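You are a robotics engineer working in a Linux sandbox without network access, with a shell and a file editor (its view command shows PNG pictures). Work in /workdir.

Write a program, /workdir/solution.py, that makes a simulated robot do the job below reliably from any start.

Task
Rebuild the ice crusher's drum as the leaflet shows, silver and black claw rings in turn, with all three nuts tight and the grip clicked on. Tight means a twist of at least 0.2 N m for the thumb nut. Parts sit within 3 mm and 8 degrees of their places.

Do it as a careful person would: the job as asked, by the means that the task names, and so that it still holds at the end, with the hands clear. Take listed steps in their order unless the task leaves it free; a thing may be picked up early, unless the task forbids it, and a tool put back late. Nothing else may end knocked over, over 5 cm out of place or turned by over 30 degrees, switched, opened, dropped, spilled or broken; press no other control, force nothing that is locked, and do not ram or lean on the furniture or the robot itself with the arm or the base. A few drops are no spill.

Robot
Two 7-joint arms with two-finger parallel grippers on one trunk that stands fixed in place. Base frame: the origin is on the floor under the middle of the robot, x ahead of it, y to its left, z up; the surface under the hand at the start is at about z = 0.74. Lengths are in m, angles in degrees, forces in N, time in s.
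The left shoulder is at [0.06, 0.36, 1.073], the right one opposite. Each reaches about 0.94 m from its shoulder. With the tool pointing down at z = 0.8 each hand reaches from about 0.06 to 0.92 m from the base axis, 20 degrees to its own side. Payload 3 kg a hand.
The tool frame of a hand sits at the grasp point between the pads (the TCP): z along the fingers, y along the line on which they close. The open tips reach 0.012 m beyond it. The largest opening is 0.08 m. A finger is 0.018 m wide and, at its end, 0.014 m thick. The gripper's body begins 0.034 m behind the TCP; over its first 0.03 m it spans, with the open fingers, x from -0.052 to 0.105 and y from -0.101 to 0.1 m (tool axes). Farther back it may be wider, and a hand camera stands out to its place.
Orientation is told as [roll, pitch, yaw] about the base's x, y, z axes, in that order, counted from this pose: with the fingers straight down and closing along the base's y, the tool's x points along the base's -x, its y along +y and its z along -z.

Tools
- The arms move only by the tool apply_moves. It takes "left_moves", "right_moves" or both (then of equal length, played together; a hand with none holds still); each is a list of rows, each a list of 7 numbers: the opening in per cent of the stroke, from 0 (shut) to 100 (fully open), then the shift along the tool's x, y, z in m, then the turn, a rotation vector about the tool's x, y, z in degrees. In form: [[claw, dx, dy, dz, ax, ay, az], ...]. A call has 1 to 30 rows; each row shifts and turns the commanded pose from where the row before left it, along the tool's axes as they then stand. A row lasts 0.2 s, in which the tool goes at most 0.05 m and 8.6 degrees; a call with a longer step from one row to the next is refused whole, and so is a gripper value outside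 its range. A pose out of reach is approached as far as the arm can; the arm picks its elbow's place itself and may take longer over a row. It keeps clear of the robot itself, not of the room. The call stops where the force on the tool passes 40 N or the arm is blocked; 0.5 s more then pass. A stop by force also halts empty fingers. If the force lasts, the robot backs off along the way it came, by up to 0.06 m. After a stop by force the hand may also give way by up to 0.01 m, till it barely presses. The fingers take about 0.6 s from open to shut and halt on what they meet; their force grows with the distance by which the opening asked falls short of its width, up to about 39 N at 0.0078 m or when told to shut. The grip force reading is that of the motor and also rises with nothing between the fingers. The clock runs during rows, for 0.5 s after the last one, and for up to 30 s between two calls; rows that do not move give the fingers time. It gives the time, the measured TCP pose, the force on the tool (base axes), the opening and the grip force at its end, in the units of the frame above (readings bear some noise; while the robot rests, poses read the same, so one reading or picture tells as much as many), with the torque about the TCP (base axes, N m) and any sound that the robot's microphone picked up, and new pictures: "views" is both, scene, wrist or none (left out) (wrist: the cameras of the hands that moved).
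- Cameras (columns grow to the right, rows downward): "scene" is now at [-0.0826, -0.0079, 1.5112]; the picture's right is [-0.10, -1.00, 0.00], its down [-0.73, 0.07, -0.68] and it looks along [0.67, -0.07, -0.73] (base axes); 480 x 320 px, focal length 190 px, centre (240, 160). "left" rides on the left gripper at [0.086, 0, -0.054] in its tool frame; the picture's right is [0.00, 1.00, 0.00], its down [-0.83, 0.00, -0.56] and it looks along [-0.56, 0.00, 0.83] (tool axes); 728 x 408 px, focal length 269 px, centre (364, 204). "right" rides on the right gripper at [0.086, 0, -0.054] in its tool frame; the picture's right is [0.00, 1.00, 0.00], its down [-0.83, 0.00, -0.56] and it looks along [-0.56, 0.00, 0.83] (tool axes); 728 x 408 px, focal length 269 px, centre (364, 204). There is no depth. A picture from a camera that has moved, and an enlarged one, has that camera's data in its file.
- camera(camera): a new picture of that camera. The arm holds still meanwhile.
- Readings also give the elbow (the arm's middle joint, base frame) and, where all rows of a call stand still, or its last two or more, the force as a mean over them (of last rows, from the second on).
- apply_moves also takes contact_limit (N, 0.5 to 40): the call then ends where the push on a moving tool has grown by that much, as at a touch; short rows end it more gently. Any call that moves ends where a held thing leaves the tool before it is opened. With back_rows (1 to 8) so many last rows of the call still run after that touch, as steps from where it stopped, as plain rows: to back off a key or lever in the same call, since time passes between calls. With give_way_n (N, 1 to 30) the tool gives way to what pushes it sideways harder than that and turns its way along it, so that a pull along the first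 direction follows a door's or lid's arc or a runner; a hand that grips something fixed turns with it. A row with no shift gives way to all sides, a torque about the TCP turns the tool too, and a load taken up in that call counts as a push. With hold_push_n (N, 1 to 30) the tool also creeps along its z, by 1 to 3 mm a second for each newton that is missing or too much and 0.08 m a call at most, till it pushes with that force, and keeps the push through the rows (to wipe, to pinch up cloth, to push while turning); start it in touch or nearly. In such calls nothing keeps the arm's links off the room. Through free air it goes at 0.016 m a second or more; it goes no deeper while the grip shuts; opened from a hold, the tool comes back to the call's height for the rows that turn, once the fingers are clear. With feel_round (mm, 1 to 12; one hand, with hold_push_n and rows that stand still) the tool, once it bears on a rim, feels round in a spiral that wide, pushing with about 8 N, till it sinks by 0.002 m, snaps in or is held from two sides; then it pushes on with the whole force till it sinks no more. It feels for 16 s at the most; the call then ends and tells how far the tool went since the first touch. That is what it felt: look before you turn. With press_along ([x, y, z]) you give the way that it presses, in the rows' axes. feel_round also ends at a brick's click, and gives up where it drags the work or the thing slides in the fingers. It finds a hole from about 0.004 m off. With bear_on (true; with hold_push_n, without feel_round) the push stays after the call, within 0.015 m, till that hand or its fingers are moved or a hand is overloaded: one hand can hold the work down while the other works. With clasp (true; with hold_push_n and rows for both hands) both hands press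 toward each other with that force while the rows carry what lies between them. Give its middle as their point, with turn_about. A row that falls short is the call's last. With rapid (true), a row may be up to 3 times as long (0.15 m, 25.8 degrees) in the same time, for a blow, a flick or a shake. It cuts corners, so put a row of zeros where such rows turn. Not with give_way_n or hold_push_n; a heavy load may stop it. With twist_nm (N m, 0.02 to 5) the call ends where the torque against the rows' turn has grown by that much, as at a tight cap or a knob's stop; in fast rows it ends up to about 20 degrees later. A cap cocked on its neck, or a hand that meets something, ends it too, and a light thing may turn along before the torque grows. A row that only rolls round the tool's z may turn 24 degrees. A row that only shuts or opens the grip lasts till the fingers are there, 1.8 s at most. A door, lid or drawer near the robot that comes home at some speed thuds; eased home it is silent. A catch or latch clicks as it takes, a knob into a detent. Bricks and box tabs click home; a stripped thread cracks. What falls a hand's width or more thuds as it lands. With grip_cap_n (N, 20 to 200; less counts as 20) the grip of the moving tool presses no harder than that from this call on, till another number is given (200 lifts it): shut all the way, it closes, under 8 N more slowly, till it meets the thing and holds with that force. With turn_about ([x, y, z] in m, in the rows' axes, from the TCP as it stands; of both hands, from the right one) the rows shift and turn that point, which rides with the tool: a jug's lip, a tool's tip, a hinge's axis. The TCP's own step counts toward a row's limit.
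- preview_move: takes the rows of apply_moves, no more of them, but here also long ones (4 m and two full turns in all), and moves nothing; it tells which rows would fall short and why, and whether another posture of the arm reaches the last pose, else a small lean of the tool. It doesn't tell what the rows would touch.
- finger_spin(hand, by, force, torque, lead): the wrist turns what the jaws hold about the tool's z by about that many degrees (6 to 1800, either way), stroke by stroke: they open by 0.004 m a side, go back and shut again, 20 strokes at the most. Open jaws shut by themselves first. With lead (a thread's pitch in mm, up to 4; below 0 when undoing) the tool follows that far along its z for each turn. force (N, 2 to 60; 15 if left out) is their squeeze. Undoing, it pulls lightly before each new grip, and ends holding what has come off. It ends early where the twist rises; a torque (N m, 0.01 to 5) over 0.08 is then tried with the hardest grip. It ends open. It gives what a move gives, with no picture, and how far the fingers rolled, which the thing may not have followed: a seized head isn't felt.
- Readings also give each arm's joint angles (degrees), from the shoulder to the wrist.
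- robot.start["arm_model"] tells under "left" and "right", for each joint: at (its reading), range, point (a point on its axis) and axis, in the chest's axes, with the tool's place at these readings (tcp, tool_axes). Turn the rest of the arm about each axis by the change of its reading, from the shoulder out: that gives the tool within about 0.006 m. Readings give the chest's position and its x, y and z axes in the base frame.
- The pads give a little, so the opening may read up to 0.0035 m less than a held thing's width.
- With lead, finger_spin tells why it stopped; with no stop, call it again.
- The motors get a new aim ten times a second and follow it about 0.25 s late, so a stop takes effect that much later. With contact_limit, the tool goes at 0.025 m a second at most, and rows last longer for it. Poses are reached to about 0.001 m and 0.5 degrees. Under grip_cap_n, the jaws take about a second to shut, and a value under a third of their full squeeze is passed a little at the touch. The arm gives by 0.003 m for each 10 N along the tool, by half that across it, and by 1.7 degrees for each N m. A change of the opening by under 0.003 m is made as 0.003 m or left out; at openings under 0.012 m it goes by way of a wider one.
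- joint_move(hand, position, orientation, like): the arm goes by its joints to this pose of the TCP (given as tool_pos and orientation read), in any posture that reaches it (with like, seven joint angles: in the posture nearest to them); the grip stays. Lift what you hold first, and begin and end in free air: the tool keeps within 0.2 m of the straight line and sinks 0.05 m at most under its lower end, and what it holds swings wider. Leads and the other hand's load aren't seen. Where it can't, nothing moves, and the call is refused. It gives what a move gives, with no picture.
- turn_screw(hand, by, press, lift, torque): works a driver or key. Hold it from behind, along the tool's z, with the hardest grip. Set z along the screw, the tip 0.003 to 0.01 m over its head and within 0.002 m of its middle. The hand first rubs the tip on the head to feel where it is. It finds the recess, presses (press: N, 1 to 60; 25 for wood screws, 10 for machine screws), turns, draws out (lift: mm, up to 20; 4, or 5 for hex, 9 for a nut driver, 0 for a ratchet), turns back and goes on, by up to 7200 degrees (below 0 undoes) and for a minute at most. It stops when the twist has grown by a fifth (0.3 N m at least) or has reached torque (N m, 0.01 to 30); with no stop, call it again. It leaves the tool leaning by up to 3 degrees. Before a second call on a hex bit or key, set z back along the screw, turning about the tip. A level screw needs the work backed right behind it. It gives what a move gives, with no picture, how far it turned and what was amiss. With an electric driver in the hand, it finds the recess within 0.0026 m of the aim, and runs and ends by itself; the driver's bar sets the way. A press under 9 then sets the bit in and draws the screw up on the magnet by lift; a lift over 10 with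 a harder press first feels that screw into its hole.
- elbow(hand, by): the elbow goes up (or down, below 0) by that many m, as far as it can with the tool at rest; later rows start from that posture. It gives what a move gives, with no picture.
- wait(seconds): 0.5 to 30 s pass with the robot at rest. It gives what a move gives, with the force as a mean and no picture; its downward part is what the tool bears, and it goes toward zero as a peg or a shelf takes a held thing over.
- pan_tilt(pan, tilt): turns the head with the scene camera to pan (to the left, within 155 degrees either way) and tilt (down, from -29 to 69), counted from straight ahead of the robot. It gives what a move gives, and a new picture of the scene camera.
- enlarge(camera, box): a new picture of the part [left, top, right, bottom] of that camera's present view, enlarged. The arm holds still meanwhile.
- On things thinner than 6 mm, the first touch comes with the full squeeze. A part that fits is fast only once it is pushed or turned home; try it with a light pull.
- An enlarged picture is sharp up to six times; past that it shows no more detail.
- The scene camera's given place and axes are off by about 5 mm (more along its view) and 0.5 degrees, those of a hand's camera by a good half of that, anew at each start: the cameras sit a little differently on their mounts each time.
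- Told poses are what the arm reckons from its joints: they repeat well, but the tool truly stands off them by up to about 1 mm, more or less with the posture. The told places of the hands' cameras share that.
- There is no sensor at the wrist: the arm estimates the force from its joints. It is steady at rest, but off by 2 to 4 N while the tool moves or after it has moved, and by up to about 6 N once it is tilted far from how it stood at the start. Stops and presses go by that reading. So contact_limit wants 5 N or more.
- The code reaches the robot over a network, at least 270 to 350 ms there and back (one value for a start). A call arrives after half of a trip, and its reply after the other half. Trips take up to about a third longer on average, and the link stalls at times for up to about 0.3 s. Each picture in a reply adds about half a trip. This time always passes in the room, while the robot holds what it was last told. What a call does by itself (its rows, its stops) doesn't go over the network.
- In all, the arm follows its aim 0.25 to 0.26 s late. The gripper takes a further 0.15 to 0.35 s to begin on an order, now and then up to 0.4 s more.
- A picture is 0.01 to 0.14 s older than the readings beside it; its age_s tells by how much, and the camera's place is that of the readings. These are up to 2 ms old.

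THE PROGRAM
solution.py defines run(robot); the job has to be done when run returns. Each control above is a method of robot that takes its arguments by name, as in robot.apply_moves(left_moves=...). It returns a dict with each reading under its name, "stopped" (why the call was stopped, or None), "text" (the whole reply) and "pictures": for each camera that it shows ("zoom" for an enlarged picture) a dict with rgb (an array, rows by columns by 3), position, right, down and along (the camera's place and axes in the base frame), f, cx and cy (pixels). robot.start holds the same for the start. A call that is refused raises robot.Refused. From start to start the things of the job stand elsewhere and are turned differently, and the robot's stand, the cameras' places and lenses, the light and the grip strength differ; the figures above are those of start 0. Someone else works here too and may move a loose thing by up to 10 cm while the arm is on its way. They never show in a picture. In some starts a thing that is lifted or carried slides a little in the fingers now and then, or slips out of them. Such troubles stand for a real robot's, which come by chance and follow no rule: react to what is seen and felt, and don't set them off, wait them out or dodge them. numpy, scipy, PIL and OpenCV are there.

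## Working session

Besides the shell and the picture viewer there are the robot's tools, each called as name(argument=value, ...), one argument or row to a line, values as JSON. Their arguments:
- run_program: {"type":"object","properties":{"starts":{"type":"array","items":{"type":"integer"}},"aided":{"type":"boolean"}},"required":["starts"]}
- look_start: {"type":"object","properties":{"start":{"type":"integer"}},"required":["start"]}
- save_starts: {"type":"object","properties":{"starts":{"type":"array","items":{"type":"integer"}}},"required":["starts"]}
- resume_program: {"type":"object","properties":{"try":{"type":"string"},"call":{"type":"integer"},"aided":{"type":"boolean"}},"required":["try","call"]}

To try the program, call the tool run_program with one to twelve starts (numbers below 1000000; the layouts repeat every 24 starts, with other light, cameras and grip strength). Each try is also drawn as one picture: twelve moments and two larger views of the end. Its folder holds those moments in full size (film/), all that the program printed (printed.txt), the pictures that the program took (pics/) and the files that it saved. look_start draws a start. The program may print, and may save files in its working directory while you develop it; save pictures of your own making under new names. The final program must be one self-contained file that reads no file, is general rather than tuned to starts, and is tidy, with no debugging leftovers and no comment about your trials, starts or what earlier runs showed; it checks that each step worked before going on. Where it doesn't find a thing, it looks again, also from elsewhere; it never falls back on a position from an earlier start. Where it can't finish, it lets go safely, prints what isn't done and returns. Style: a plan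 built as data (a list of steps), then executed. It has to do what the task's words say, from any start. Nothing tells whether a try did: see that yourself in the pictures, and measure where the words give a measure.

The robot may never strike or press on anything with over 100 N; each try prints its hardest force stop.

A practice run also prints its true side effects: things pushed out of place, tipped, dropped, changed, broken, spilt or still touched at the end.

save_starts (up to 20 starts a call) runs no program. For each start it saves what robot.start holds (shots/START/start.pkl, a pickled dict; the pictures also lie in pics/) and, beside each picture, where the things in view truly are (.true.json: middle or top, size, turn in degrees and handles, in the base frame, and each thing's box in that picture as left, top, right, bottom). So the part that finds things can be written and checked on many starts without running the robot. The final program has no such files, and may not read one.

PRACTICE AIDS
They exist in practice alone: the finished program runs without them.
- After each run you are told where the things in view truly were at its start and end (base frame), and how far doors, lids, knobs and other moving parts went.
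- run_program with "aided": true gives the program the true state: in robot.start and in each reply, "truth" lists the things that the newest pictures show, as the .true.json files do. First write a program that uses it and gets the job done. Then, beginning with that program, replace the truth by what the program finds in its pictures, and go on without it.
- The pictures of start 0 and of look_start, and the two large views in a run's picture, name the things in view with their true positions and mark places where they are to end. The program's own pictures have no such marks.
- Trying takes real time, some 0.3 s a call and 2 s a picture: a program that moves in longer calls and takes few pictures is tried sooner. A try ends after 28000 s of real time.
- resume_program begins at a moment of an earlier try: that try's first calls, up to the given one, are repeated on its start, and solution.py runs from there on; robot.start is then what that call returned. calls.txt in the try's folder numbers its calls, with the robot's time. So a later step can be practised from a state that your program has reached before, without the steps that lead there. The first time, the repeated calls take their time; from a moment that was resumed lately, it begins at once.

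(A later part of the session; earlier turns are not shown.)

```bash
cd /workdir; cat src/a_geom.py src/d_hand.py
```

```text
"""Rebuilds the ice crusher's drum.

The hands' cameras survey the table, and models of the parts are fitted to the edges in the pictures.
PLAN lists the steps. For each, a grasp is chosen, the part is measured in the fingers, threaded on its post
and slid, pressed or screwed home, and then it is looked for on its seat. A step that fails is tried again.
"""
import heapq
import re
from collections import Counter
from contextlib import suppress
from copy import copy
from functools import cached_property, lru_cache
from itertools import islice, product
from typing import NamedTuple

import cv2
import numpy as np
from scipy.optimize import least_squares
from scipy.sparse.csgraph import connected_components
from scipy.spatial import cKDTree
from scipy.spatial.transform import Rotation

MM = 0.001
SHARP = np.cos(np.radians(22))
UP = np.array([0.0, 0.0, 1.0])


# ---------------------------------------------------------------- poses

def unit(v):
    v = np.asarray(v, float)
    return v / np.maximum(np.linalg.norm(v, axis=-1, keepdims=True), 1e-12)


def pose(rot=None, at=(0, 0, 0)):
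    T = np.eye(4)
    if rot is not None:
        T[:3, :3] = rot
    T[:3, 3] = at
    return T


def shift(x=0.0, y=0.0, z=0.0):
    return pose(at=(x, y, z))


def turn(axis, degrees):
    return pose(Rotation.from_euler(axis, degrees, degrees=True).as_matrix())


def about(at, T):
    return shift(*at) @ T @ shift(*np.negative(at))


def inv(T):
    return pose(T[:3, :3].T, -T[:3, :3].T @ T[:3, 3])


def put(T, points):
    return np.asarray(points, float) @ T[:3, :3].T + T[:3, 3]


def rotvec(R):
    return Rotation.from_matrix(R[:3, :3]).as_rotvec()


def nudged(T, step):
    """T shifted by step[:3] and turned by step[3:] about its own origin, in the outer axes."""
    return pose(Rotation.from_rotvec(step[3:6]).as_matrix() @ T[:3, :3], T[:3, 3] + step[:3])


def gap(T, S):
    """The step that takes S to T."""
    return np.r_[T[:3, 3] - S[:3, 3], rotvec(T[:3, :3] @ S[:3, :3].T)]


def apart(T, S):
    """Distance in m and angle in degrees between two poses."""
    step = gap(T, S)
    return np.linalg.norm(step[:3]), np.degrees(np.linalg.norm(step[3:]))


def angle(a, b):
    return np.degrees(np.arccos(np.clip(unit(a) @ unit(b), -1, 1)))


def heading(v):
    return np.degrees(np.arctan2(v[1], v[0]))


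def wrap(degrees, period=360.0):
    return (degrees + period / 2) % period - period / 2


def scattered(points, count):
    """Indices of so many points, spread as far apart as can be."""
    chosen, distance = [], np.linalg.norm(points - points.mean(0), axis=1)
    for _ in range(count):
        chosen.append(distance.argmax())
        distance = np.minimum(distance, np.linalg.norm(points - points[chosen[-1]], axis=1))
    return np.array(chosen)


def spread(shift_mm, tilt, spin=None, rise_mm=None):
    """Standard deviations of a pose, from mm and degrees."""
    rise_mm = shift_mm if rise_mm is None else rise_mm
    spin = tilt if spin is None else spin
    return np.r_[np.array([shift_mm, shift_mm, rise_mm]) * MM, np.radians([tilt, tilt, spin])]


# ---------------------------------------------------------------- shapes (drawn in mm)

def ngon(radius, sides=40, phase=0.0, at=(0, 0)):
    a = np.radians(phase + np.arange(sides) * 360.0 / sides)
    return np.c_[np.cos(a), np.sin(a)] * radius + at


def rounded(corners):
    """Outline through corners (x, y, radius), counter-clockwise."""
    corners, points = np.array(corners, float), []
    for before, here, after in zip(np.roll(corners, 1, 0), corners, np.roll(corners, -1, 0)):
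        a, b, radius = unit(before[:2] - here[:2]), unit(after[:2] - here[:2]), here[2]
        if radius == 0:
            points.append(here[:2])
            continue
        half = np.arccos(a @ b) / 2
        centre = here[:2] + unit(a + b) * radius / np.sin(half)
        first, last = (heading(here[:2] + d * radius / np.tan(half) - centre) for d in (a, b))
        arc = np.radians(first + np.linspace(0, 1, 8) * wrap(last - first))
        points += list(centre + radius * np.c_[np.cos(arc), np.sin(arc)])
    return np.array(points)


def box(x0, x1, y0, y1, radius=0):
    return rounded([(x1, y0, radius), (x1, y1, radius), (x0, y1, radius), (x0, y0, radius)])


def prism(outline, z0, z1):
    return [(z0, np.array(outline, float)), (z1, np.array(outline, float))]


def lathe(profile, sides=40, phase=0.0, at=(0, 0)):
    return [(z, ngon(radius, sides, phase, at)) for z, radius in profile]


class Shape:
    """A rigid part: lofted solids less lofted holes. It knows its edges and what it fills."""

    def __init__(self, solids, holes=(), cell=0.4, spacing=0.8, blank=()):
        self.cell = cell * MM
        corners = np.vstack([np.c_[o, np.full(len(o), z)] for s in [*solids, *blank] for z, o in s]) * MM
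        self.low, self.high = corners.min(0), corners.max(0)
        self.middle = (self.low + self.high) / 2
        self.radius = np.linalg.norm(corners - self.middle, axis=1).max()
        self.origin = self.low - 2 * self.cell
        self.grid = np.zeros(np.ceil((self.high - self.origin) / self.cell).astype(int)[::-1] + 3, np.uint8)
        for lofts, value in ((solids, 1), (blank, 1), (holes, 0)):
            for loft in lofts:
                self._paint(loft, value)
        rows = np.vstack([self._edges(s, 1, spacing) for s in solids] + [self._edges(h, -1, spacing) for h in holes])
        points, normals = rows[:, :3] * MM, rows[:, 6:12].reshape(-1, 2, 3)
        outside = ~self.fills(points + unit(normals.sum(1)) * 1.8 * self.cell)
        rows = rows[outside]
        self.points, self.tangents = rows[:, :3] * MM, rows[:, 3:6]
        self.sides = rows[:, 6:12].reshape(-1, 2, 3)
        self.sharp = (self.sides[:, 0] * self.sides[:, 1]).sum(1) < SHARP
        self.core = self.grid
        for axis in range(3):
            self.core = self.core & np.roll(self.core, 1, axis) & np.roll(self.core, -1, axis)
        stride = max(1, round(2.0 / cell))
        self.bulk = np.argwhere(self.core[::stride, ::stride, ::stride])[:, ::-1] * stride * self.cell + self.origin

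    def _paint(self, loft, value):
        for k in range(len(self.grid)):
            z = (self.origin[2] + k * self.cell) / MM
            for (z0, a), (z1, b) in zip(loft, loft[1:]):
                if z0 <= z <= z1 and z1 > z0:
                    outline = ((a + (b - a) * (z - z0) / (z1 - z0)) * MM - self.origin[:2]) / self.cell
                    cv2.fillPoly(self.grid[k], [np.round(outline * 16).astype(np.int32)], value, shift=4)

    @staticmethod
    def _edges(loft, sign, spacing):
        """Rows of point, tangent and the normals of the two faces that meet there."""
        levels = np.array([np.c_[o, np.full(len(o), z)] for z, o in loft])
        ahead = np.roll(levels, -1, 1)
        faces = sign * unit(np.cross(ahead[:-1] - levels[:-1], levels[1:] - levels[:-1]))
        cap = np.broadcast_to(UP, levels[:1].shape)
        bands = np.concatenate([-cap, faces, cap])
        starts, ends, left, right = (np.vstack([a.reshape(-1, 3), b.reshape(-1, 3)]) for a, b in (
            (levels, levels[:-1]), (ahead, levels[1:]), (bands[:-1], faces), (bands[1:], np.roll(faces, 1, 1))))
        counts = np.maximum(1, np.round(np.linalg.norm(ends - starts, axis=1) / spacing)).astype(int)
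        edge = np.repeat(np.arange(len(counts)), counts)
        along = np.concatenate([(np.arange(n) + 0.5) / n for n in counts])[:, None]
        run = (ends - starts)[edge]
        rows = np.c_[starts[edge] + along * run, unit(run), left[edge], right[edge]]
        return rows if sign > 0 else rows[(left * right).sum(1)[edge] < SHARP]

    def corners(self, margin):
        return np.stack(np.meshgrid(*zip(self.low - margin, self.high + margin)), -1).reshape(-1, 3)

    def fills(self, points, grid=None):
        grid = self.grid if grid is None else grid
        index = np.rint((points - self.origin) / self.cell).astype(np.int32)
        index = np.clip(index, 0, np.array(grid.shape[::-1]) - 1)
        return grid[index[..., 2], index[..., 1], index[..., 0]] > 0

    def hides(self, points, eye):
        """Which of the points this shape hides from the eye; all in its own frame."""
        rays = unit(eye - points)
        safe = np.where(np.abs(rays) < 1e-9, 1e-9, rays)
        a, b = (self.low - points) / safe, (self.high - points) / safe
        near, far = np.maximum(np.minimum(a, b).max(1), self.cell), np.maximum(a, b).min(1)
        hidden, hit = np.zeros(len(points), bool), far > near
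        if hit.any():
            steps = int(min(110, (far - near)[hit].max() / self.cell / 1.5 + 2))
            depth = near[hit, None] + (far - near)[hit, None] * np.linspace(0, 1, steps)
            hidden[hit] = self.fills(points[hit, None] + rays[hit, None] * depth[..., None], self.core).any(1)
        return hidden

    def outline(self, eye):
        """Indices of the edge points that show from the eye."""
        facing = (self.sides * unit(eye - self.points)[:, None]).sum(2)
        front = facing > 0
        shown = np.flatnonzero((front[:, 0] != front[:, 1]) | (self.sharp & front.all(1)))
        return shown[~self.hides(self.points[shown] + unit(self.sides[shown].sum(1)) * self.cell / 2, eye)]


# ---------------------------------------------------------------- a hand

DOWN = pose(np.diag([-1.0, 1.0, -1.0]))
CAMERA_IN_TOOL = pose(Rotation.from_matrix([[0, -0.8268, -0.5625], [1, 0, 0], [0, -0.5625, 0.8268]]).as_matrix(),
                      (0.086, 0, -0.054))
STROKE = 0.08
WRIST, REACH = 0.21, 0.808      # how far the wrist is behind the TCP, and how far it gets from the shoulder
FELL_SHORT = "it fell short"
EASY_JOINTS, EASY_SPANS = np.array([(0, 15, 0, 100, 0, 90, -45), (120, 90, 40, 65, 150, 70, 150)])


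class Trouble(Exception):
    """A step did not go as it should."""


class Refusal(Trouble):
    """The robot did not take a call."""


def upright(at, spin=0.0, lean=(0, 0, 0)):
    """A tool pose: pointing down, spun about the vertical, then leaned by a rotation vector (degrees)."""
    return pose(Rotation.from_rotvec(lean, degrees=True).as_matrix(), at) @ turn("z", spin) @ DOWN


def spin_and_lean(T):
    axis = np.cross(-UP, T[:3, 2])
    lean = unit(axis) * angle(-UP, T[:3, 2])
    level = Rotation.from_rotvec(-lean, degrees=True).as_matrix() @ T[:3, :3]
    return heading(-level[:, 0]), lean


BODY = np.array([(-22, 22, -101, 101, -64, -34), (-32, 32, -104, 104, -130, -64), (-53, -22, -16, 16, -90, -44),
                 (22, 69, -22, 22, -110, -50), (69, 105, -22, 22, -110, -36), (-50, 50, -50, 50, -230, -110)]) * MM
FINGER_BOXES = np.array([(-9, 9, 0, 14.5, -6, 9), (-6, 6, 0, 14.5, 9, 12), (-10, 10, 7, 21, -14, -5),
                         (-11, 11, 10, 27, -36, -14)]) * MM
FINGER_END = np.array(list(product((-9, 9), (0, 14.5), (3, 11)))) * MM


def hand_boxes(opening):
    """The hand as boxes in its tool frame, each a lower and an upper corner."""
    finger = FINGER_BOXES + np.array([0, 0, 1, 1, 0, 0]) * opening / 2
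    boxes = np.vstack([BODY, finger, finger[:, [0, 1, 3, 2, 4, 5]] * (1, 1, -1, -1, 1, 1)])
    return boxes[:, ::2], boxes[:, 1::2]


def clearance(tool, opening, points, sweep=0.0, far=0.02):
    """How far the points keep from a hand that has come so far along its axis; below 0 inside it."""
    low, high = hand_boxes(opening)
    low, local, room = low - (0, 0, sweep), put(inv(tool), points), far
    for group in (slice(0, len(BODY)), slice(len(BODY), None)):
        near = local[((local > low[group].min(0) - far) & (local < high[group].max(0) + far)).all(1), None]
        beyond = np.maximum(low[group] - near, near - high[group])
        room = (np.linalg.norm(np.maximum(beyond, 0), axis=2) + np.minimum(beyond.max(2), 0)).min(initial=room)
    return room


def hand_points(opening):
    """Points on the faces of the gripper, in its tool frame."""
    faces = []
    for low, high in zip(*hand_boxes(opening)):
        spacing = 4 * MM if low[2] > -0.04 else 8 * MM
        axes = [np.linspace(a, b, int((b - a) / spacing) + 2) for a, b in zip(low, high)]
        grid = np.stack(np.meshgrid(*axes), -1).reshape(-1, 3)
        faces.append(grid[((grid == low) | (grid == high)).any(1) & (grid[:, 2] > -0.13)])
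    return np.vstack(faces)


class Hand:
    """One arm with its gripper and camera."""

    def __init__(self, robot, side):
        self.robot, self.side = robot, side
        self.sign = 1 if side == "left" else -1
        self.chest, self.model = np.array(robot.start["chest position"]), robot.start["arm_model"][side]
        self.shoulder = self.chest + self.model["point"][0]
        self.rest, self.mount, self.clicked = upright((0.40, 0.42 * self.sign, 1.03)), np.eye(4), False
        self.load = None        # the part last taken, with its pose in the tool's frame
        self.heights = []       # at which this hand's camera has seen the base
        self.offering = False   # whether it points sideways, toward the other hand
        self.read(robot.start)
        self.aim, self.opening = self.pose.copy(), STROKE
        picture = robot.start["pictures"][side]
        self.lens = {name: picture[name] for name in ("f", "cx", "cy")}
        self.frame = np.array(picture["rgb"].shape[1::-1])

    def call(self, control, **arguments):
        try:
            return getattr(self.robot, control)(**arguments)
        except self.robot.Refused as refusal:
            raise Refusal(f"{control} was refused: {refusal}") from None

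    def read(self, reply):
        value = lambda name: reply[f"{self.side}_{name}"]
        self.reply = reply
        self.pose = pose(Rotation.from_euler("xyz", value("orientation"), degrees=True).as_matrix(),
                         value("tool_pos")) @ DOWN
        self.width, self.force = value("grip_width"), np.array(value("ft_force"))
        self.joints = np.array(value("joint angles"))
        self.clicked |= bool(re.search(r"heard:.*(snap|click)", reply["text"]))
        return reply

    @property
    def holding(self):
        return self.opening == 0 and self.width > 4 * MM

    def check_hold(self):
        if not self.holding:
            raise Trouble(f"the {self.load.kind.name} has left the fingers")

    @property
    def carried(self):
        """Where the held part is."""
        return self.pose @ self.load.pose

    @property
    def parked(self):
        return apart(self.aim, self.rest)[0] < 0.02

    def unwound(self, T, bias=0.0):
        """T's spin, counted so that the wrist reaches it without passing its stop."""
        middle = heading(T[:3, 3] - self.shoulder) - 45 * self.sign + bias
        return middle + wrap(spin_and_lean(T)[0] - middle)

    def strain(self, T):
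        """How near the wrist's stop this pose is: 0 in mid range, 1 at the stop."""
        return abs(self.unwound(T) - heading(T[:3, 3] - self.shoulder) + 45 * self.sign) / 164

    def stretch(self, T):
        """How near the end of the arm's reach this pose is: 0 well within it, 1 at the end."""
        return max(0.0, np.linalg.norm(put(T, (0, 0, -WRIST)) - self.shoulder) - REACH + 0.038) / 0.038

    def effort(self, T):
        return self.strain(T) ** 2 + self.stretch(T) ** 2

    def eased(self, T):
        """T leaned about the TCP just so far that it lies safely within the arm's reach."""
        axis = unit(np.cross(T[:3, 3] - self.shoulder, UP))
        leaned = (nudged(T, np.r_[0, 0, 0, axis * np.radians(degrees)]) for degrees in range(10))
        return next((S for S in leaned if self.stretch(S) < 0.75), T)

    def tool_at(self, joints):
        turns = Rotation.from_rotvec(self.model["axis"] * (joints - self.model["at"])[:, None], degrees=True).as_matrix()
        T = shift(*self.chest)
        for point, R in zip(self.model["point"], turns):
            T = T @ pose(R, point - R @ point)
        return T @ pose(np.transpose(self.model["tool_axes"]), self.model["tcp"])

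    def posture(self, T):
        """The cost and the joint angles of the easiest way to hold this pose: elbow up, far from the stops."""
        def misfit(joints):
            return np.r_[gap(self.tool_at(joints), T) * np.repeat((200, 40), 3), ((joints - EASY_JOINTS) / EASY_SPANS) ** 2]

        fits = [least_squares(misfit, EASY_JOINTS + (0, 0, 0, 0, 0, 0, roll), bounds=np.transpose(self.model["range"]),
                              x_scale=30, ftol=1e-3, max_nfev=40) for roll in (-90, 90)]
        best = min(fits, key=lambda fit: fit.cost)
        return best.cost, best.x

    def path(self, goals, step, turn_step):
        """Poses from the present aim through the goals, with lean and spin changing evenly."""
        poses, spin = [self.aim], self.unwound(self.aim, self.sign * (self.joints[6] + 45) / 2)
        for goal in goals:
            distance, degrees = apart(poses[-1], goal)
            first = np.r_[poses[-1][:3, 3], spin, spin_and_lean(poses[-1])[1]]
            spin = self.unwound(goal) if degrees > 30 else spin + wrap(spin_and_lean(goal)[0] - spin)
            change = np.r_[goal[:3, 3], spin, spin_and_lean(goal)[1]] - first
            swing = abs(change[3]) + np.linalg.norm(change[4:])
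            for t in np.linspace(0, 1, int(np.ceil(max(distance / step, swing / turn_step) - 1e-6)) + 1)[1:]:
                now = first + t * change
                poses.append(upright(now[:3], now[3], now[4:]))
        return poses

    def rows(self, goals, step, turn_step):
        poses = self.path(goals, step, turn_step)
        changes = [inv(a) @ b for a, b in zip(poses, poses[1:])] or [np.eye(4)]
        return np.array([[100 * self.opening / STROKE, *T[:3, 3], *np.degrees(rotvec(T))] for T in changes]).tolist()

    def still(self, count):
        return [[100 * self.opening / STROKE] + [0.0] * 6] * count

    def reaches(self, *goals):
        """Whether the arm can follow this path from where it stands."""
        try:
            reply = self.robot.preview_move(**{self.side + "_moves": self.rows(goals, 0.3, 45)[:30]})
        except self.robot.Refused:
            return False
        return "every row is in reach" in reply["text"]

    def send(self, rows, **options):
        for first in range(0, len(rows), 30):
            reply = self.read(self.call("apply_moves", **{self.side + "_moves": rows[first:first + 30]}, **options))
            if reply["stopped"]:
                break
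        return reply["stopped"]

    def move(self, *goals, opening=None, step=0.04, settle=0, **options):
        """Go through the goals; returns why the move was stopped, or None."""
        if opening is not None:
            self.opening = float(np.clip(opening, 0, STROKE))
        for leg in [goals] if options else [goals, goals[-1:]]:
            stopped = self.send(self.rows(leg, step, 8.0) + self.still(settle), **options)
            distance, degrees = apart(self.pose, goals[-1])
            if not stopped and distance < 2.5 * MM and degrees < 2:
                drifted = settle and not options and distance > 1 * MM
                self.aim = nudged(goals[-1], gap(self.pose, goals[-1]) * (0.8 if drifted else 0.25))
                return None
            line = self.path(leg, 0.4 * MM, 1.0) if "row's line" in (stopped or "") else [self.pose]
            self.aim = min(line, key=lambda T: apart(T, self.pose)[0]).copy()
            if stopped:
                return stopped
        return FELL_SHORT

    def sweep(self, *goals, opening=None):
        """A long move through free air, in stages with the elbow lifted after each; returns as move does."""
        poses = self.path(goals, 0.039, 7.8)
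        turns = [angle(a[:3, 2], b[:3, 2]) + apart(a, b)[1] / 4 for a, b in zip(poses, poses[1:])]
        stages = np.cumsum([0, *turns]) // 34
        for stage in np.unique(stages):
            stopped = self.move(*np.array(poses)[stages == stage], opening=opening, settle=1)
            if stopped and stopped != FELL_SHORT:
                break
            self.lift_elbow()
        return stopped

    def swing(self, goal, joints):
        """Go by the joints to this pose, in the posture nearest to these angles; returns as move does."""
        orientation = Rotation.from_matrix((goal @ DOWN)[:3, :3]).as_euler("xyz", degrees=True)
        reply = self.read(self.call("joint_move", hand=self.side, position=goal[:3, 3].tolist(),
                                    orientation=orientation.tolist(), like=joints.tolist()))
        self.aim = self.pose.copy()
        return reply["stopped"]

    def push(self, newtons, *goals, **options):
        """Press straight down with this force, for a moment or while going slowly through the goals."""
        stopped = self.send(self.rows(goals, 1 * MM, 1.0) if goals else self.still(8), hold_push_n=newtons,
                            press_along=(-UP @ self.pose[:3, :3]).tolist(), **options)
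        aim, give = goals[-1] if goals else self.aim, (self.force[2] - 3) * 0.8 * MM
        self.aim = self.pose.copy() if stopped else shift(z=self.pose[2, 3] - give - aim[2, 3]) @ aim

    def spin(self, degrees, pitch, torque):
        """Turn the nut between the fingers along its thread; tells whether the twist ended that."""
        reply = self.read(self.call("finger_spin", hand=self.side, by=degrees, force=40, torque=torque,
                                    lead=float(np.copysign(pitch / MM, degrees))))
        self.aim = self.pose.copy()
        self.opening = 0.0 if reply[self.side + "_finger_force"] > 10 else min(self.width, STROKE)
        return bool(re.search("twist|too hard", reply["stopped"] or ""))

    def lift_elbow(self):
        """Turning the wrist swings the elbow aside, where it could meet a wall or bring the shoulder to its stop."""
        outward = self.sign * (self.reply[self.side + "_elbow"][1] - self.shoulder[1])
        if outward > 0.07 or abs(self.joints[2]) > 25 and angle(self.pose[:3, 2], -UP) < 50:
            self.read(self.call("elbow", hand=self.side, by=0.25))

    def jaws(self, opening):
        self.opening = float(np.clip(opening, 0, STROKE))
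        self.send(self.still(1))
        return self.width

    def fingers(self, finger=FINGER, tool=None):
        tool = self.pose if tool is None else tool
        return [(finger, tool @ turn("z", a) @ shift(y=self.width / 2)) for a in (0, 180)]

    def look(self, points=None, blocks=(), zoom=6.0):
        """A picture from the hand's camera, enlarged as far as it still holds the points."""
        if points is None:
            picture = self.call("camera", camera=self.side)["pictures"][self.side]
        else:
            local = put(inv(self.pose @ CAMERA_IN_TOOL @ self.mount), points)
            pixels = local[:, :2] / np.maximum(local[:, 2:], 0.02) * self.lens["f"] + (self.lens["cx"], self.lens["cy"])
            low, high = np.clip(pixels.min(0), 0, self.frame), np.clip(pixels.max(0), 0, self.frame)
            half = self.frame / 2 * np.clip(((high - low) / self.frame).max(), 1 / zoom, 1)
            centre = np.clip((low + high) / 2, half, self.frame - half)
            corners = [int(round(v)) for v in (*(centre - half), *(centre + half))]
            picture = self.call("enlarge", camera=self.side, box=corners)["pictures"]["zoom"]
        view = View(picture, self.mount)
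        view.tool = view.told @ inv(CAMERA_IN_TOOL)
        view.blocks = [*blocks, *self.fingers(tool=view.tool)]
        return view

    def look_at(self, shape, T, margin, blocks=()):
        return self.look(put(T, shape.corners(margin)), blocks)

    def calibrate(self):
        """Find how the camera truly sits on the hand from a picture of the finger ends; tells whether that worked."""
        pads = pads_shape(self.jaws(0.036))
        self.mount = np.eye(4)
        view = self.look_at(pads, self.pose @ PADS_IN_TOOL, 10 * MM)
        view.camera, view.blocks = CAMERA_IN_TOOL, self.fingers(FINGER_STEM, np.eye(4))
        starts = [aligned(pads, shift(*CAMERA_IN_TOOL[:3, 2] * depth) @ PADS_IN_TOOL, [view], (12, 10, 0), step=0.5)
                  for depth in np.arange(-15, 16, 2.5) * MM]
        fit = max((Fit(pads, start, [view], spread(4, 0.3), (1.5, 0.7, 0.4), prior=PADS_IN_TOOL, most=300)
                   for start in starts), key=lambda f: f.score)
        self.mount = inv(CAMERA_IN_TOOL) @ PADS_IN_TOOL @ inv(fit.pose) @ CAMERA_IN_TOOL
        return fit.score > 0.55
```

```bash
cd /workdir; sed -n 1,460p src/g_job.py
```

```text
# ---------------------------------------------------------------- the plan

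class Step(NamedTuple):
    name: str
    kind: Kind
    shape: Shape
    seat: np.ndarray    # where the part ends, in the base's frame
    tip: float          # the top of the post that it goes on
    threaded: float     # the height from which the post guides it home
    finish: str         # slide, press, screw or clamp

    @property
    def most_lean(self):
        return 5 if self.kind is NUT else 30

    @property
    def slack(self):
        """How far above its seat the part may be seen. What goes on both rods is drawn down by their nuts."""
        return (4.5 if self.kind in (COMB, PLATE) else 2.5) * MM


SHAFT, RODS, PIN = 0.1375, 0.1055, 0.137
CRANK_SEAT = shift(z=0.1075)


def level_steps(level):
    colour, shape = (("silver", SILVER), ("black", BLACK))[level % 2]
    return [Step(f"{colour} ring {level + 1}", RING, shape, shift(z=0.014 * level), SHAFT, 0.102, "slide"),
            Step(f"comb {level + 1}", COMB, COMB.shape, shift(0.047, 0, 0.014 * level), RODS, 0.095, "slide")]


PLAN = [
    *(step for level in range(6) for step in level_steps(level)),
    Step("top plate", PLATE, PLATE.shape, shift(z=0.084), SHAFT, 0.097, "slide"),
    Step("bush", BUSH, BUSH.shape, shift(z=0.094), SHAFT, 0.101, "press"),
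    Step("first rod nut", NUT, NUT.shape, shift(0.047, 0.030, 0.094), RODS, RODS - 0.0035, "screw"),
    Step("second rod nut", NUT, NUT.shape, shift(0.047, -0.030, 0.094), RODS, RODS - 0.0035, "screw"),
    Step("crank", CRANK, CRANK.shape, CRANK_SEAT, SHAFT, 0.112, "slide"),
    Step("thumb nut", NUT, NUT.shape, shift(z=0.1255), SHAFT, SHAFT - 0.0035, "clamp"),
    Step("grip", GRIP, GRIP.shape, shift(-0.080, 0, 0.1165), PIN, 0.128, "press"),
]
PITCH, SNUG, TIGHT, NUT_HOLD = 1.25 * MM, 0.32, 0.48, 14.5 * MM
PUSHES = ((15, 0.003), (28, 0.003), (40, 0.003), (40, 0.005))   # the force in N, and the step that sets the speed
TRAVEL, STAND_OFF, HOVER = 0.955, 0.06, SHAFT + 0.035
LONGEST_SLIDE = {RING: 0.088, COMB: 0.078}      # from higher up they land hard
MEETING_PLACE, TURNING_PLACES = (0.54, 0.0, 1.04), [(0.52, 0.22, 1.12), (0.50, 0.28, 1.12), (0.57, 0.28, 1.17), (0.47, 0.25, 1.08)]
TRIES = 12
SURVEYS = [     # two rows of pictures, each as x, spin and lean, and their distances to the side
    (((0.44, 0, 20), (0.64, 0, 15)), (0.10, 0.17, 0.24, 0.31)),
    (((0.54, 0, 20), (0.82, 180, -20)), (0.04, 0.11, 0.18, 0.25)),
    (((0.38, 0, 20), (0.72, 180, -20)), (0.17, 0.24, 0.31, 0.38)),
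]
WAYS = {"home": 0.0, "over": 4.0, "aside": 3.0}     # what it costs to go on from a grasp in each way
HOME, ASIDE = {"home": 0.0}, {"aside": 0.0}
PLAYS = ((0.012, 0.0), (0.007, 0.4), (0.004, 1.5))  # how much wider than the part the fingers open, and at what cost
MOST_CROWDING = 7.0
SHOVES = np.vstack([ngon(length, 16) for length in (0.06, 0.03, 0.015)]) @ np.eye(2, 3)
LEANS = np.vstack([(0, 0), *(ngon(lean, 8 + lean // 2, lean) for lean in range(5, 51, 5))]) @ np.eye(2, 3)


# ---------------------------------------------------------------- moving about and looking

def raised(T, *others):
    """T lifted till the hand, turned as in any of these poses, passes over the posts."""
    tilt = np.radians(min(90, max(angle(S[:3, 2], -UP) for S in (T, *others))))
    height = TRAVEL + max(0.0, 0.105 * np.sin(tilt) - 0.036 * np.cos(tilt) - 0.012)
    return shift(z=max(0.0, height - T[2, 3])) @ T


def unhindered(stopped):
    if stopped:
        raise Trouble(f"the hand was stopped on its way: {stopped}")


class Bench:
    """Both hands, and what they know of the table."""

    def __init__(self, robot):
        self.hands = [Hand(robot, "left"), Hand(robot, "right")]
        self.base, self.loose, self.done = None, [], []
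        self.nest = None        # where the base belongs, while it stands elsewhere
        self.misses = []        # the poses at which the fingers failed in this step
        self.lost = []          # where the hands were in trouble since all parts were last seen
        self.tries = 0          # how often this step has failed
        self.at_post = False    # whether this step's part has been brought to its post
        self.mat = self.clutter = np.zeros((0, 3))

    def other(self, hand):
        return self.hands[hand is self.hands[0]]

    def route(self, hand, goal):
        """Up, across and down to the goal, swinging toward the robot if something tall stands in the way."""
        first, last = raised(hand.aim, goal), raised(goal, hand.aim)
        tall = self.clutter[self.clutter[:, 2] > TRAVEL - 0.05]
        routes = [[first, shift(-pull) @ first, shift(-pull) @ last, last] for pull in (0.0, 0.06, 0.12)]
        room = lambda route: min(0.02, *(clearance(T, STROKE, tall) for T in hand.path(route, 0.04, 15)))
        return [*max(routes, key=room), goal]

    def swing(self, hand, goal):
        """Turn the hand a long way, to point as it does in the goal, high up on its own side."""
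        for place in TURNING_PLACES:
            start, end = (pose(T[:3, :3], np.multiply(place, (1, hand.sign, 1))) for T in (hand.aim, goal))
            unhindered(hand.sweep(raised(hand.aim), start))
            with suppress(Refusal):
                return unhindered(hand.swing(end, hand.posture(goal)[1]))
        raise Trouble(f"the {hand.side} arm finds no way round")

    def travel(self, hand, goal, opening=None):
        if hand.offering:
            self.swing(hand, goal)
            hand.offering = False
        distance, degrees = apart(hand.aim, goal)
        unhindered(hand.sweep(*([goal] if distance < 0.02 and degrees < 10 else self.route(hand, goal)), opening=opening))

    def park(self, hand):
        if not hand.parked:
            self.travel(hand, hand.rest)

    def go(self, hand, goal, opening=None):
        """Bring a hand to a pose in free air, with the other one out of its way."""
        self.park(self.other(hand))
        self.travel(hand, goal, opening)

    def calibrate(self):
        for hand in self.hands:
            for x, lean in ((0.45, 20), (0.35, 30), (0.50, 10)):
                self.go(hand, upright((x, 0.22 * hand.sign, 1.0), lean=(0, lean, 0)))
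                if hand.calibrate():
                    break
            else:
                raise Trouble(f"the {hand.side} camera does not show its fingers")

    def built(self):
        return [Part(STAND, self.base)] + [Part(step.kind, self.base @ step.seat, step.shape) for step in self.done]

    def nest_points(self):
        top = [(x, y, -0.008 * (abs(x - 0.007) > 0.063 or abs(y) > 0.05 or self.nest is not None))
               for x in np.arange(-0.066, 0.082, 0.004) for y in np.arange(-0.06, 0.061, 0.004)]
        return put(self.base if self.nest is None else self.nest, top)

    def blocks(self, but=None):
        return [(part.shape, part.pose) for part in self.built() if part.kind is not but]

    def look_along(self, hand, x, spin, lean, sides):
        """A row of pictures from above, with the camera at this x and these distances to the hand's own side."""
        tool, views = upright((0, 0, 0), spin, (0, lean, 0)), []
        for side in sides:
            station = shift(*(x, side * hand.sign, 1.08) - (tool @ CAMERA_IN_TOOL)[:3, 3]) @ tool
            self.go(hand, station, STROKE)
            views.append(hand.look(blocks=self.blocks() if self.done else []))
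            views[-1].station = hand, station
        return views

    def look_closer(self, part, views):
        """These views again, enlarged round the part."""
        close = []
        for view in views:
            self.go(*view.station, STROKE)
            close.append(view.station[0].look_at(part.shape, part.pose, 0.02, self.blocks() if self.done else []))
        return close

    def likely_places(self):
        """Where a part that has got lost may lie: on the base, on the drum, or where a hand was in trouble."""
        top = max([0.0] + [step.seat[2, 3] + 0.008 for step in self.done])
        on_base = [put(self.base, (0.01, 0, z)) for z in sorted({-0.014, 0.0, min(top, 0.094), top})] if self.base is not None else []
        return on_base + [np.r_[place[:2], TABLE + z] for place in self.lost[-2:] for z in (0.01, 0.025)]

    def survey(self, caught=None):
        """Find the base, the loose parts, the mat and the clutter. While parts are missing, look again from other places."""
        to_do, rows, found = PLAN[len(self.done) + bool(caught):], [], []
        known = (self.built() if self.done else []) + ([caught] if caught else [])
        earlier = self.loose + ([] if self.done or self.base is None else [Part(STAND, self.base)])
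        wanted = Counter([STAND] * (not self.done) + [step.kind for step in to_do])
        for lines, sides in SURVEYS:
            fresh = [self.look_along(hand, *line, sides[::order]) for hand in self.hands for line, order in zip(lines, (-1, 1))]
            rows += fresh
            found += find_parts(sum(fresh, []), wanted - Counter(part.kind for part in found), known + found, earlier,
                                self.likely_places(), self.look_closer)
            self.base = next((part.pose for part in found if part.kind is STAND), self.base)
            if len(found) == sum(wanted.values()):
                self.lost = []
                break
        rings = sorted((part for part in found if part.kind is RING), key=lambda ring: ring.darkest)
        for rank, ring in enumerate(rings):
            ring.dye(rank < sum(step.shape is BLACK for step in to_do) if len(rings) == wanted[RING] else ring.darkest < -1.6)
        self.loose, self.mat = [part for part in found if part.kind is not STAND], find_mat(sum(rows, []))
        if self.base is None or not len(self.mat):
            raise Trouble("the base is not to be seen")
        self.clutter = find_clutter([pair for row in rows for pair in zip(row, row[1:])], found + known, self.mat)

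    def strays(self):
        """The loose parts that lie on the base or reach over it, the uppermost first."""
        def over(part):
            points = put(inv(self.base), part.points())
            return ((points > (*BASE.low[:2], -2 * MM)) & (points < BASE.high)).all(1).any()

        return sorted(filter(over, self.loose), key=lambda part: -part.middle[2])

    def inspect(self, hand, part):
        """Measure a loose part from near by."""
        view = hand.look_at(part.shape, part.pose, 0.012, [] if part.kind is STAND else self.blocks())
        fit = best_lie(part.shape, [part.pose @ twin for twin in part.kind.twins], [view], (9, 9, 0), (2.5, 1.5, 0.7, 0.4))
        if fit.score < (0.4 if len(self.misses) < 2 else 0.3):
            raise Trouble(f"the {part.kind.name} is not where it was seen")
        part.pose = fit.pose
        part.settle()

    def in_hand(self, hand, blocks=(), least=0.3):
        """Measure how the hand's load sits in the fingers; the fit has to reach the least score."""
        shape, held = hand.load.shape, hand.load.pose
        view = hand.look_at(shape, hand.pose @ held, 0.008, blocks)
        fit = Fit(shape, view.tool @ held, [view], spread(2, 4))
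        if fit.score < 0.6:
            twisted = [held @ turn("z", a) for a in (0, -10, 10)] + [turn("z", a) @ held for a in (-25, 25)]
            starts = [view.tool @ turn("y", a) @ T for a in (0, -10, 10, -20, 20) for T in twisted]
            fits = [Fit(shape, aligned(shape, T, [view], (6, 6, 6)), [view], spread(3, 6), most=200) for T in starts]
            fit = max(fit, *fits, key=lambda f: f.score)
        if fit.score < least:
            raise Trouble("the part is not to be seen in the hand")
        hand.load.pose = inv(view.tool) @ fit.pose

    def find_base(self, hand, blocks=()):
        """The base as this hand sees it from where it is. One picture tells little of depth, so its height is averaged."""
        low = 0.014 * sum(done.kind is RING for done in self.done) - 0.014
        around = put(self.base, [(x, y, z) for x in (-0.03, 0.07) for y in (-0.045, 0.045) for z in (low, 0.14)])
        view = hand.look(around, [*self.blocks(but=STAND), *blocks])
        fit = Fit(BASE, aligned(BASE, self.base, [view], (4, 4, 0), step=0.5), [view], spread(2, 0.25, 0.7, 1.0), (1.5, 0.7, 0.4))
        if fit.score < 0.35:
            return self.base
        hand.heights.append(fit.pose[2, 3])
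        ray = put(fit.pose, (0, 0, RODS)) - view.eye
        base = shift(*ray / ray[2] * (np.mean(hand.heights) - fit.pose[2, 3])) @ fit.pose
        self.base = levelled(base, put(base, (0, 0, RODS)))
        return base

    def find_seat(self, step, hand, blocks=()):
        """Measure the step's post; returns the pose of the seat on it."""
        base = self.find_base(hand, blocks)
        if step.kind is not GRIP:
            return base @ step.seat
        view = hand.look_at(CRANK.shape, self.base @ CRANK_SEAT, 0.008, [*self.blocks(but=CRANK), *blocks])
        fit = max((Fit(CRANK.shape, self.base @ CRANK_SEAT @ turn("z", a), [view], spread(1, 1, 3), (2, 1, 0.5))
                   for a in range(-14, 15, 2)), key=lambda f: f.score)
        if fit.score < 0.35:
            raise Trouble("the crank's pin is not to be seen")
        return fit.pose @ inv(CRANK_SEAT) @ step.seat

    def on_post(self, step, hand, seat, least):
        """Where the step's part is seen: on its seat with at least this score, or clearly caught above it; else None."""
        shape, corners, span = step.shape, put(seat, step.shape.corners(0.008)), step.tip - step.seat[2, 3] + 0.006

        def best(rises, cants, doubt):
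            view = hand.look(np.vstack([corners, corners + rises[-1] * UP]), self.blocks())
            fits = [Fit(shape, shift(z=rise) @ seat @ cant, [view], doubt, (2.5, 1, 0.5), most=200) for rise in rises for cant in cants]
            return max(((fit.score, fit.pose) for fit in fits if fit.pose[2, 3] > seat[2, 3] - 3.5 * MM), key=lambda f: f[0], default=(0, None))

        score, seated = best(np.array([-2, 0, 2]) * MM, [LEVEL_POSE], spread(0.5, 1, 3, 2))
        if score < 0.6:
            caught_score, caught = best(np.arange(0, span, 0.003), tilts([0], [0]) + tilts([7, 14], (0, 90, 180, 270)), spread(2, 4, 4, 2))
            if caught_score > max(0.55, score + 0.1):
                return caught
        return seated if score > least else None


# ---------------------------------------------------------------- choosing a grasp

class Planner(Bench):
    """Works out how to get at a part."""

    def hazards(self, part):
        """What the hand has to keep off at this part, the two tall sorts first."""
        near = lambda points, reach: points[np.linalg.norm(points[:, :2] - part.middle[:2], axis=1) < reach]
        table = np.stack(np.meshgrid(*[np.arange(-0.16, 0.16, 0.006)] * 2, [0]), -1).reshape(-1, 3) + (*part.middle[:2], TABLE)
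        ground = np.vstack([near(table, 0.06), table[::4], near(self.mat, 0.06), near(self.mat[::29], 0.16)])
        others = np.vstack([self.nest_points()] + [p.points()[::3] for p in self.loose if p is not part])
        built = np.vstack([self.nest_points()] + [p.points()[::7] for p in self.built()])
        clutter = near(self.clutter, 0.2)
        low = clutter[:, 2] < TABLE + 0.04
        return [(near(built, 0.25), {7: 0.3, 2.5: 10.0}), (clutter[~low], {16: 0.15, 6: 0.6, 0: 3.0}),
                (ground, {1.5: 3.0}), (part.points(), {3: 0.5, 1.5: 1.0}), (near(others, 0.2), {4: 0.4, 0: 1.0}), (clutter[low], {4: 0.2})]

    def seated(self, step, hand, held, near):
        """The tool's pose with the part on its seat, turned as its symmetry allows to suit the arm."""
        tools = [self.base @ step.seat @ turn("z", a) @ inv(held) for a in np.arange(0, 360, max(step.kind.period, 15))]
        return min(tools, key=lambda T: hand.effort(T) + abs(hand.unwound(T) - hand.unwound(near)) / 1000)

    def release_height(self, tool, opening):
        """How far above this pose the hand has to stay to keep off what is built."""
        points = np.vstack([part.points()[::2] for part in self.built()])
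        points, low, high = points[points[:, 2] > tool[2, 3] - 0.06], -0.2 * MM, 0.16
        while high - low > 0.2 * MM:
            rise = (low + high) / 2
            free = clearance(shift(z=rise) @ tool, opening, points, 0.1, 2 * MM) > 1.2 * MM
            low, high = (low, rise) if free else (rise, high)
        return max(high, 0.0)

    def way_home(self, step, hand, grasp, near):
        """The tool's poses over the post and at its lowest, and their cost; none if this grasp can't bring the part there."""
        seat, height = self.seated(step, hand, inv(grasp.tool), near), step.seat[2, 3]
        hover = shift(z=HOVER - height) @ seat
        rise = self.release_height(seat, grasp.width + 0.006) if hand.stretch(hover) < 1 else np.inf
        if rise > (0.5 * MM if step.kind is NUT else step.threaded - height):
            return [], np.inf
        hard = rise > LONGEST_SLIDE.get(step.kind, np.inf)
        return [hover, shift(z=rise) @ seat], 3 * hard + 2 * hand.strain(seat) ** 6 + 3 * hand.stretch(hover) ** 2

    def partner(self, step, taker, held, width, homeward=True):
        """The cost and the grasp with which the taker gets a part that the other hand holds so, and can bring it home."""
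        giver = put(inv(held), hand_points(width + 0.008))
        hazards = [(giver[::37], {1: 9.0}), (giver, {2.5: 4.0, 12: 0.1}),
                   (Part(step.kind, LEVEL_POSE, step.shape).points()[::3], {1.5: 1.0})]
        options = [(grasp.cost + grasp.lean / 30, grasp) for grasp in GRASPS[step.shape] if grasp.lean <= step.most_lean]
        for cost, grasp in cheapest(options, lambda grasp: crowding(grasp.tool, grasp.width + 0.010, hazards, 6), most=6):
            if not homeward or self.way_home(step, taker, grasp, taker.aim)[0]:
                return cost, grasp
        return np.inf, None

    @staticmethod
    def offered(step, held):
        """Of a nut, the face that points away from the hand counts as its top."""
        return held @ NUT_TURNED_OVER if step.kind is NUT and held[2, 2] < 0 else held

    def awkwardness(self, hand, tool):
        """The cost of reaching across, near the arm's limits, or to a pose that has failed before."""
        strain, stretch = hand.strain(tool), hand.stretch(tool)
        failed = sum(np.less(apart(miss, tool), (0.012, 25)).all() for miss in self.misses)
        wound = strain * (1 + angle(tool[:3, 2], -UP) / 150)
        return 4 * max(0, -hand.sign * tool[1, 3]) + wound ** 4 + 2 * stretch ** 2 + 4 * failed if strain < 0.95 and stretch < 1 else np.inf

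    def options(self, step, part, ways):
        """Every choice for this part, with what it costs in free space."""
        steepest = 48 if part.middle[2] < TABLE + 0.035 else 70
        for grasp in GRASPS[step.shape]:
            tilt = angle(part.pose[:3, :3] @ grasp.tool[:3, 2], -UP)
            skews = grasp.skews if tilt < steepest else ()
            rights = abs(grasp.tool[2, 1]) < 0.1 if step.kind is NUT else grasp.lean <= 60 and step.kind is not GRIP
            direct = "home" if grasp.lean <= step.most_lean else "over"
            onward = {way: ways[way] * (1 if rights or way == direct else 3) + grasp.lean / 30 * (way == "home")
                      for way in (direct, "aside") if way in ways}
            for skew, hand in product(skews, self.hands):
                cost = grasp.cost + tilt / 25 + abs(skew) / 15 + self.awkwardness(hand, Choice(part, hand, grasp, skew, 0, "").tool)
                for way, (play, extra) in product(onward, PLAYS):
                    yield cost + extra + onward[way], Choice(part, hand, grasp, skew, play, way)

    def pushes(self, part):
        """Shifts for this part, each with its cost: it should get away from tall things without meeting a kerb."""
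        points, things = part.points()[::5, :2], np.vstack([self.nest_points(), self.clutter, self.mat, *map(Part.points, self.built())])
        posts = put(self.base, [(0, 0, 0), (0.047, 0.03, 0), (0.047, -0.03, 0)])
        tall = [cKDTree(things[:, :2]) for things in (posts, self.clutter[self.clutter[:, 2] > TABLE + 0.04])]
        kerbs = cKDTree(things[things[:, 2] > part.foot[2] + 3 * MM, :2])

        def drawback(push):
            blocked = [(kerbs.query(points + t * push[:2])[0] < 3.5 * MM).mean() for t in np.linspace(0, 1, 7)]
            room = [min(tree.query((part.middle + push)[:2])[0], 0.14) for tree in tall]
            return 40 * (max(blocked) - blocked[0]) + 60 * (0.28 - sum(room)) + 25 * (push[0] + 0.06) + 3 * (push @ push < 0.02 ** 2)

        return [(drawback(push), push) for push in SHOVES]

    def shoves(self, part):
        """Choices to push this part with a finger's end, roughly clear of all else, with what they cost in free space."""
        points, middle, floor = part.points()[::5], part.middle, part.foot[2]
        things, skyline = np.vstack([self.mat, *(points for points, _ in self.hazards(part)[:2])]), np.full((120, 120), TABLE)
        cells = lambda spots: tuple(np.clip((spots - middle)[:, :2] / 0.005 + 60, 0, 119).astype(int).T)
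        np.maximum.at(skyline, cells(things), things[:, 2])
        tilted = Rotation.from_rotvec(LEANS, degrees=True).as_matrix()
        turns = (tilted[:, None] @ [upright((0, 0, 0), spin)[:3, :3] for spin in range(0, 360, 10)]).reshape(-1, 3, 3)
        rises = np.resize([rise for rise in (0.003, 0.008, 0.013) if rise < np.ptp(points[:, 2]) - 0.005], len(turns))
        pushes = self.pushes(part)
        for opening, side in ((0.0, 1), (STROKE, 1), (STROKE, -1)):
            ends, probes = (FINGER_END + (0, opening / 2, 0)) * (1, side, 1) @ turns.transpose(0, 2, 1), hand_points(opening)
            probes, centres = probes[scattered(probes, 150)], ends.mean(1)
            for (cost, push), hand in product(pushes, self.hands):
                way = unit(push)
                behind = ((points - middle) @ way)[np.abs((points - middle) @ np.cross(UP, way)) < 0.014].min() - 0.005
                at = middle - centres + np.outer(behind - ((ends - centres[:, None]) @ way).max(1), way)
                at[:, 2] = floor + rises - ends[..., 2].min(1)
                free = np.flatnonzero(np.linalg.norm(at - WRIST * turns[..., 2] - hand.shoulder, axis=1) < REACH)
                for probe, moved in product(probes, (0 * push, push)):
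                    spots = at[free] + turns[free] @ probe + moved
                    free = free[spots[:, 2] > skyline[cells(spots)] + 1 * MM]
                for k in free[:60]:
                    tool = pose(turns[k], at[k])
                    choice = Choice(part, hand, Grasp(inv(part.pose) @ tool, opening, 0, 0, ()), 0, 0, "shove", push)
                    yield cost + 100 * rises[k] + angle(tool[:3, 2], -UP) / 25 + self.awkwardness(hand, tool), choice

    def choices(self, step, parts, ways):
        """The choices whose crowding is bearable, the cheapest first, each with its cost and its path on to the post."""
        hazards, known = {part: self.hazards(part) for part in parts}, {}

        def once(key, work, *arguments):
            if key not in known:
                known[key] = work(*arguments)
            return known[key]

        def squeeze(choice):
            tool, around = choice.tool, hazards[choice.part]
            cost = crowding(tool, choice.opening, around, MOST_CROWDING)
            for rise in (0.0, 0.04, 0.08)[:3 * (cost < MOST_CROWDING)]:
                cost = max(cost, crowding(shift(z=rise) @ tool @ shift(z=-STAND_OFF), max(choice.opening, 0.045), around[:2]))
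            return cost if cost < MOST_CROWDING else np.inf

        def surcharge(choice):
            return once((choice.part, id(choice.grasp), choice.skew, choice.play), squeeze, choice)

        def onward(choice):
            if choice.onward == "home":
                return once((choice.hand, id(choice.grasp)), self.way_home, step, choice.hand, choice.grasp, choice.tool)
            if choice.onward == "over":
                held, taker = self.offered(step, inv(choice.grasp.tool)), self.other(choice.hand)
                return [], once((taker, *held[:3, 2:].round(4).flat), self.partner, step, taker, held, choice.grasp.width)[0] / 2
            if choice.onward == "shove":
                path, around = [shift(*choice.push * t) @ choice.tool for t in (0.33, 0.67, 1)], hazards[choice.part]
                cost = max(crowding(tool, choice.opening, around[:3] + around[4:], MOST_CROWDING) for tool in path)
                return path, cost if cost < MOST_CROWDING else np.inf
            return [], 0.0

        options = [option for part in parts for option in (self.options(step, part, ways) if ways else self.shoves(part))]
        for cost, choice in cheapest(options, surcharge, lambda choice: onward(choice)[1]):
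            yield cost, choice, onward(choice)[0]

    def choose(self, step, parts, ways):
        """The cheapest choice that the arm can carry out; None if there is none. With no ways to go on, it is a shove."""
        for _, choice, home in islice(self.choices(step, parts, ways), 60):
            self.park(self.other(choice.hand))
            if choice.hand.reaches(raised(choice.tool @ shift(z=-STAND_OFF)), choice.tool, raised(choice.tool), *home):
                return choice

    def hemmed_in(self):
        """The loose parts by the base that could not be taken in their turn, each with its step."""
        later, nest, found = copy(self), cKDTree(self.nest_points()[:, :2]), []
        later.base, later.nest = self.base if self.nest is None else self.nest, None
        for part in self.loose:
            if nest.query(part.middle[:2])[0] < 0.08:
                number = max(number for number, step in enumerate(PLAN) if step.shape is part.shape)
                later.done, later.loose = PLAN[:number], [part]
                if next(later.choices(PLAN[number], [part], WAYS), None) is None:
                    found.append((PLAN[number], part))
        return found


# ---------------------------------------------------------------- taking hold

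class Handler(Planner):
    """Picks parts up, passes them from hand to hand and sets them down."""

    def reach_in(self, choice):
        """Bring the fingers from the stand-off to their place at a part; tells whether they got there."""
        hand, tool = choice.hand, choice.tool
        hand.move(tool @ shift(z=-STAND_OFF), opening=choice.opening, settle=1)
        for _ in range(2):
            if not hand.move(tool, contact_limit=8, step=0.01, settle=1):
                break
        return apart(hand.pose, tool)[0] < 3 * MM

    def back_out(self, choice):
        self.misses.append(choice.tool)
        choice.hand.jaws(choice.opening)
        choice.hand.move(choice.tool @ shift(z=-STAND_OFF), step=0.02)
```

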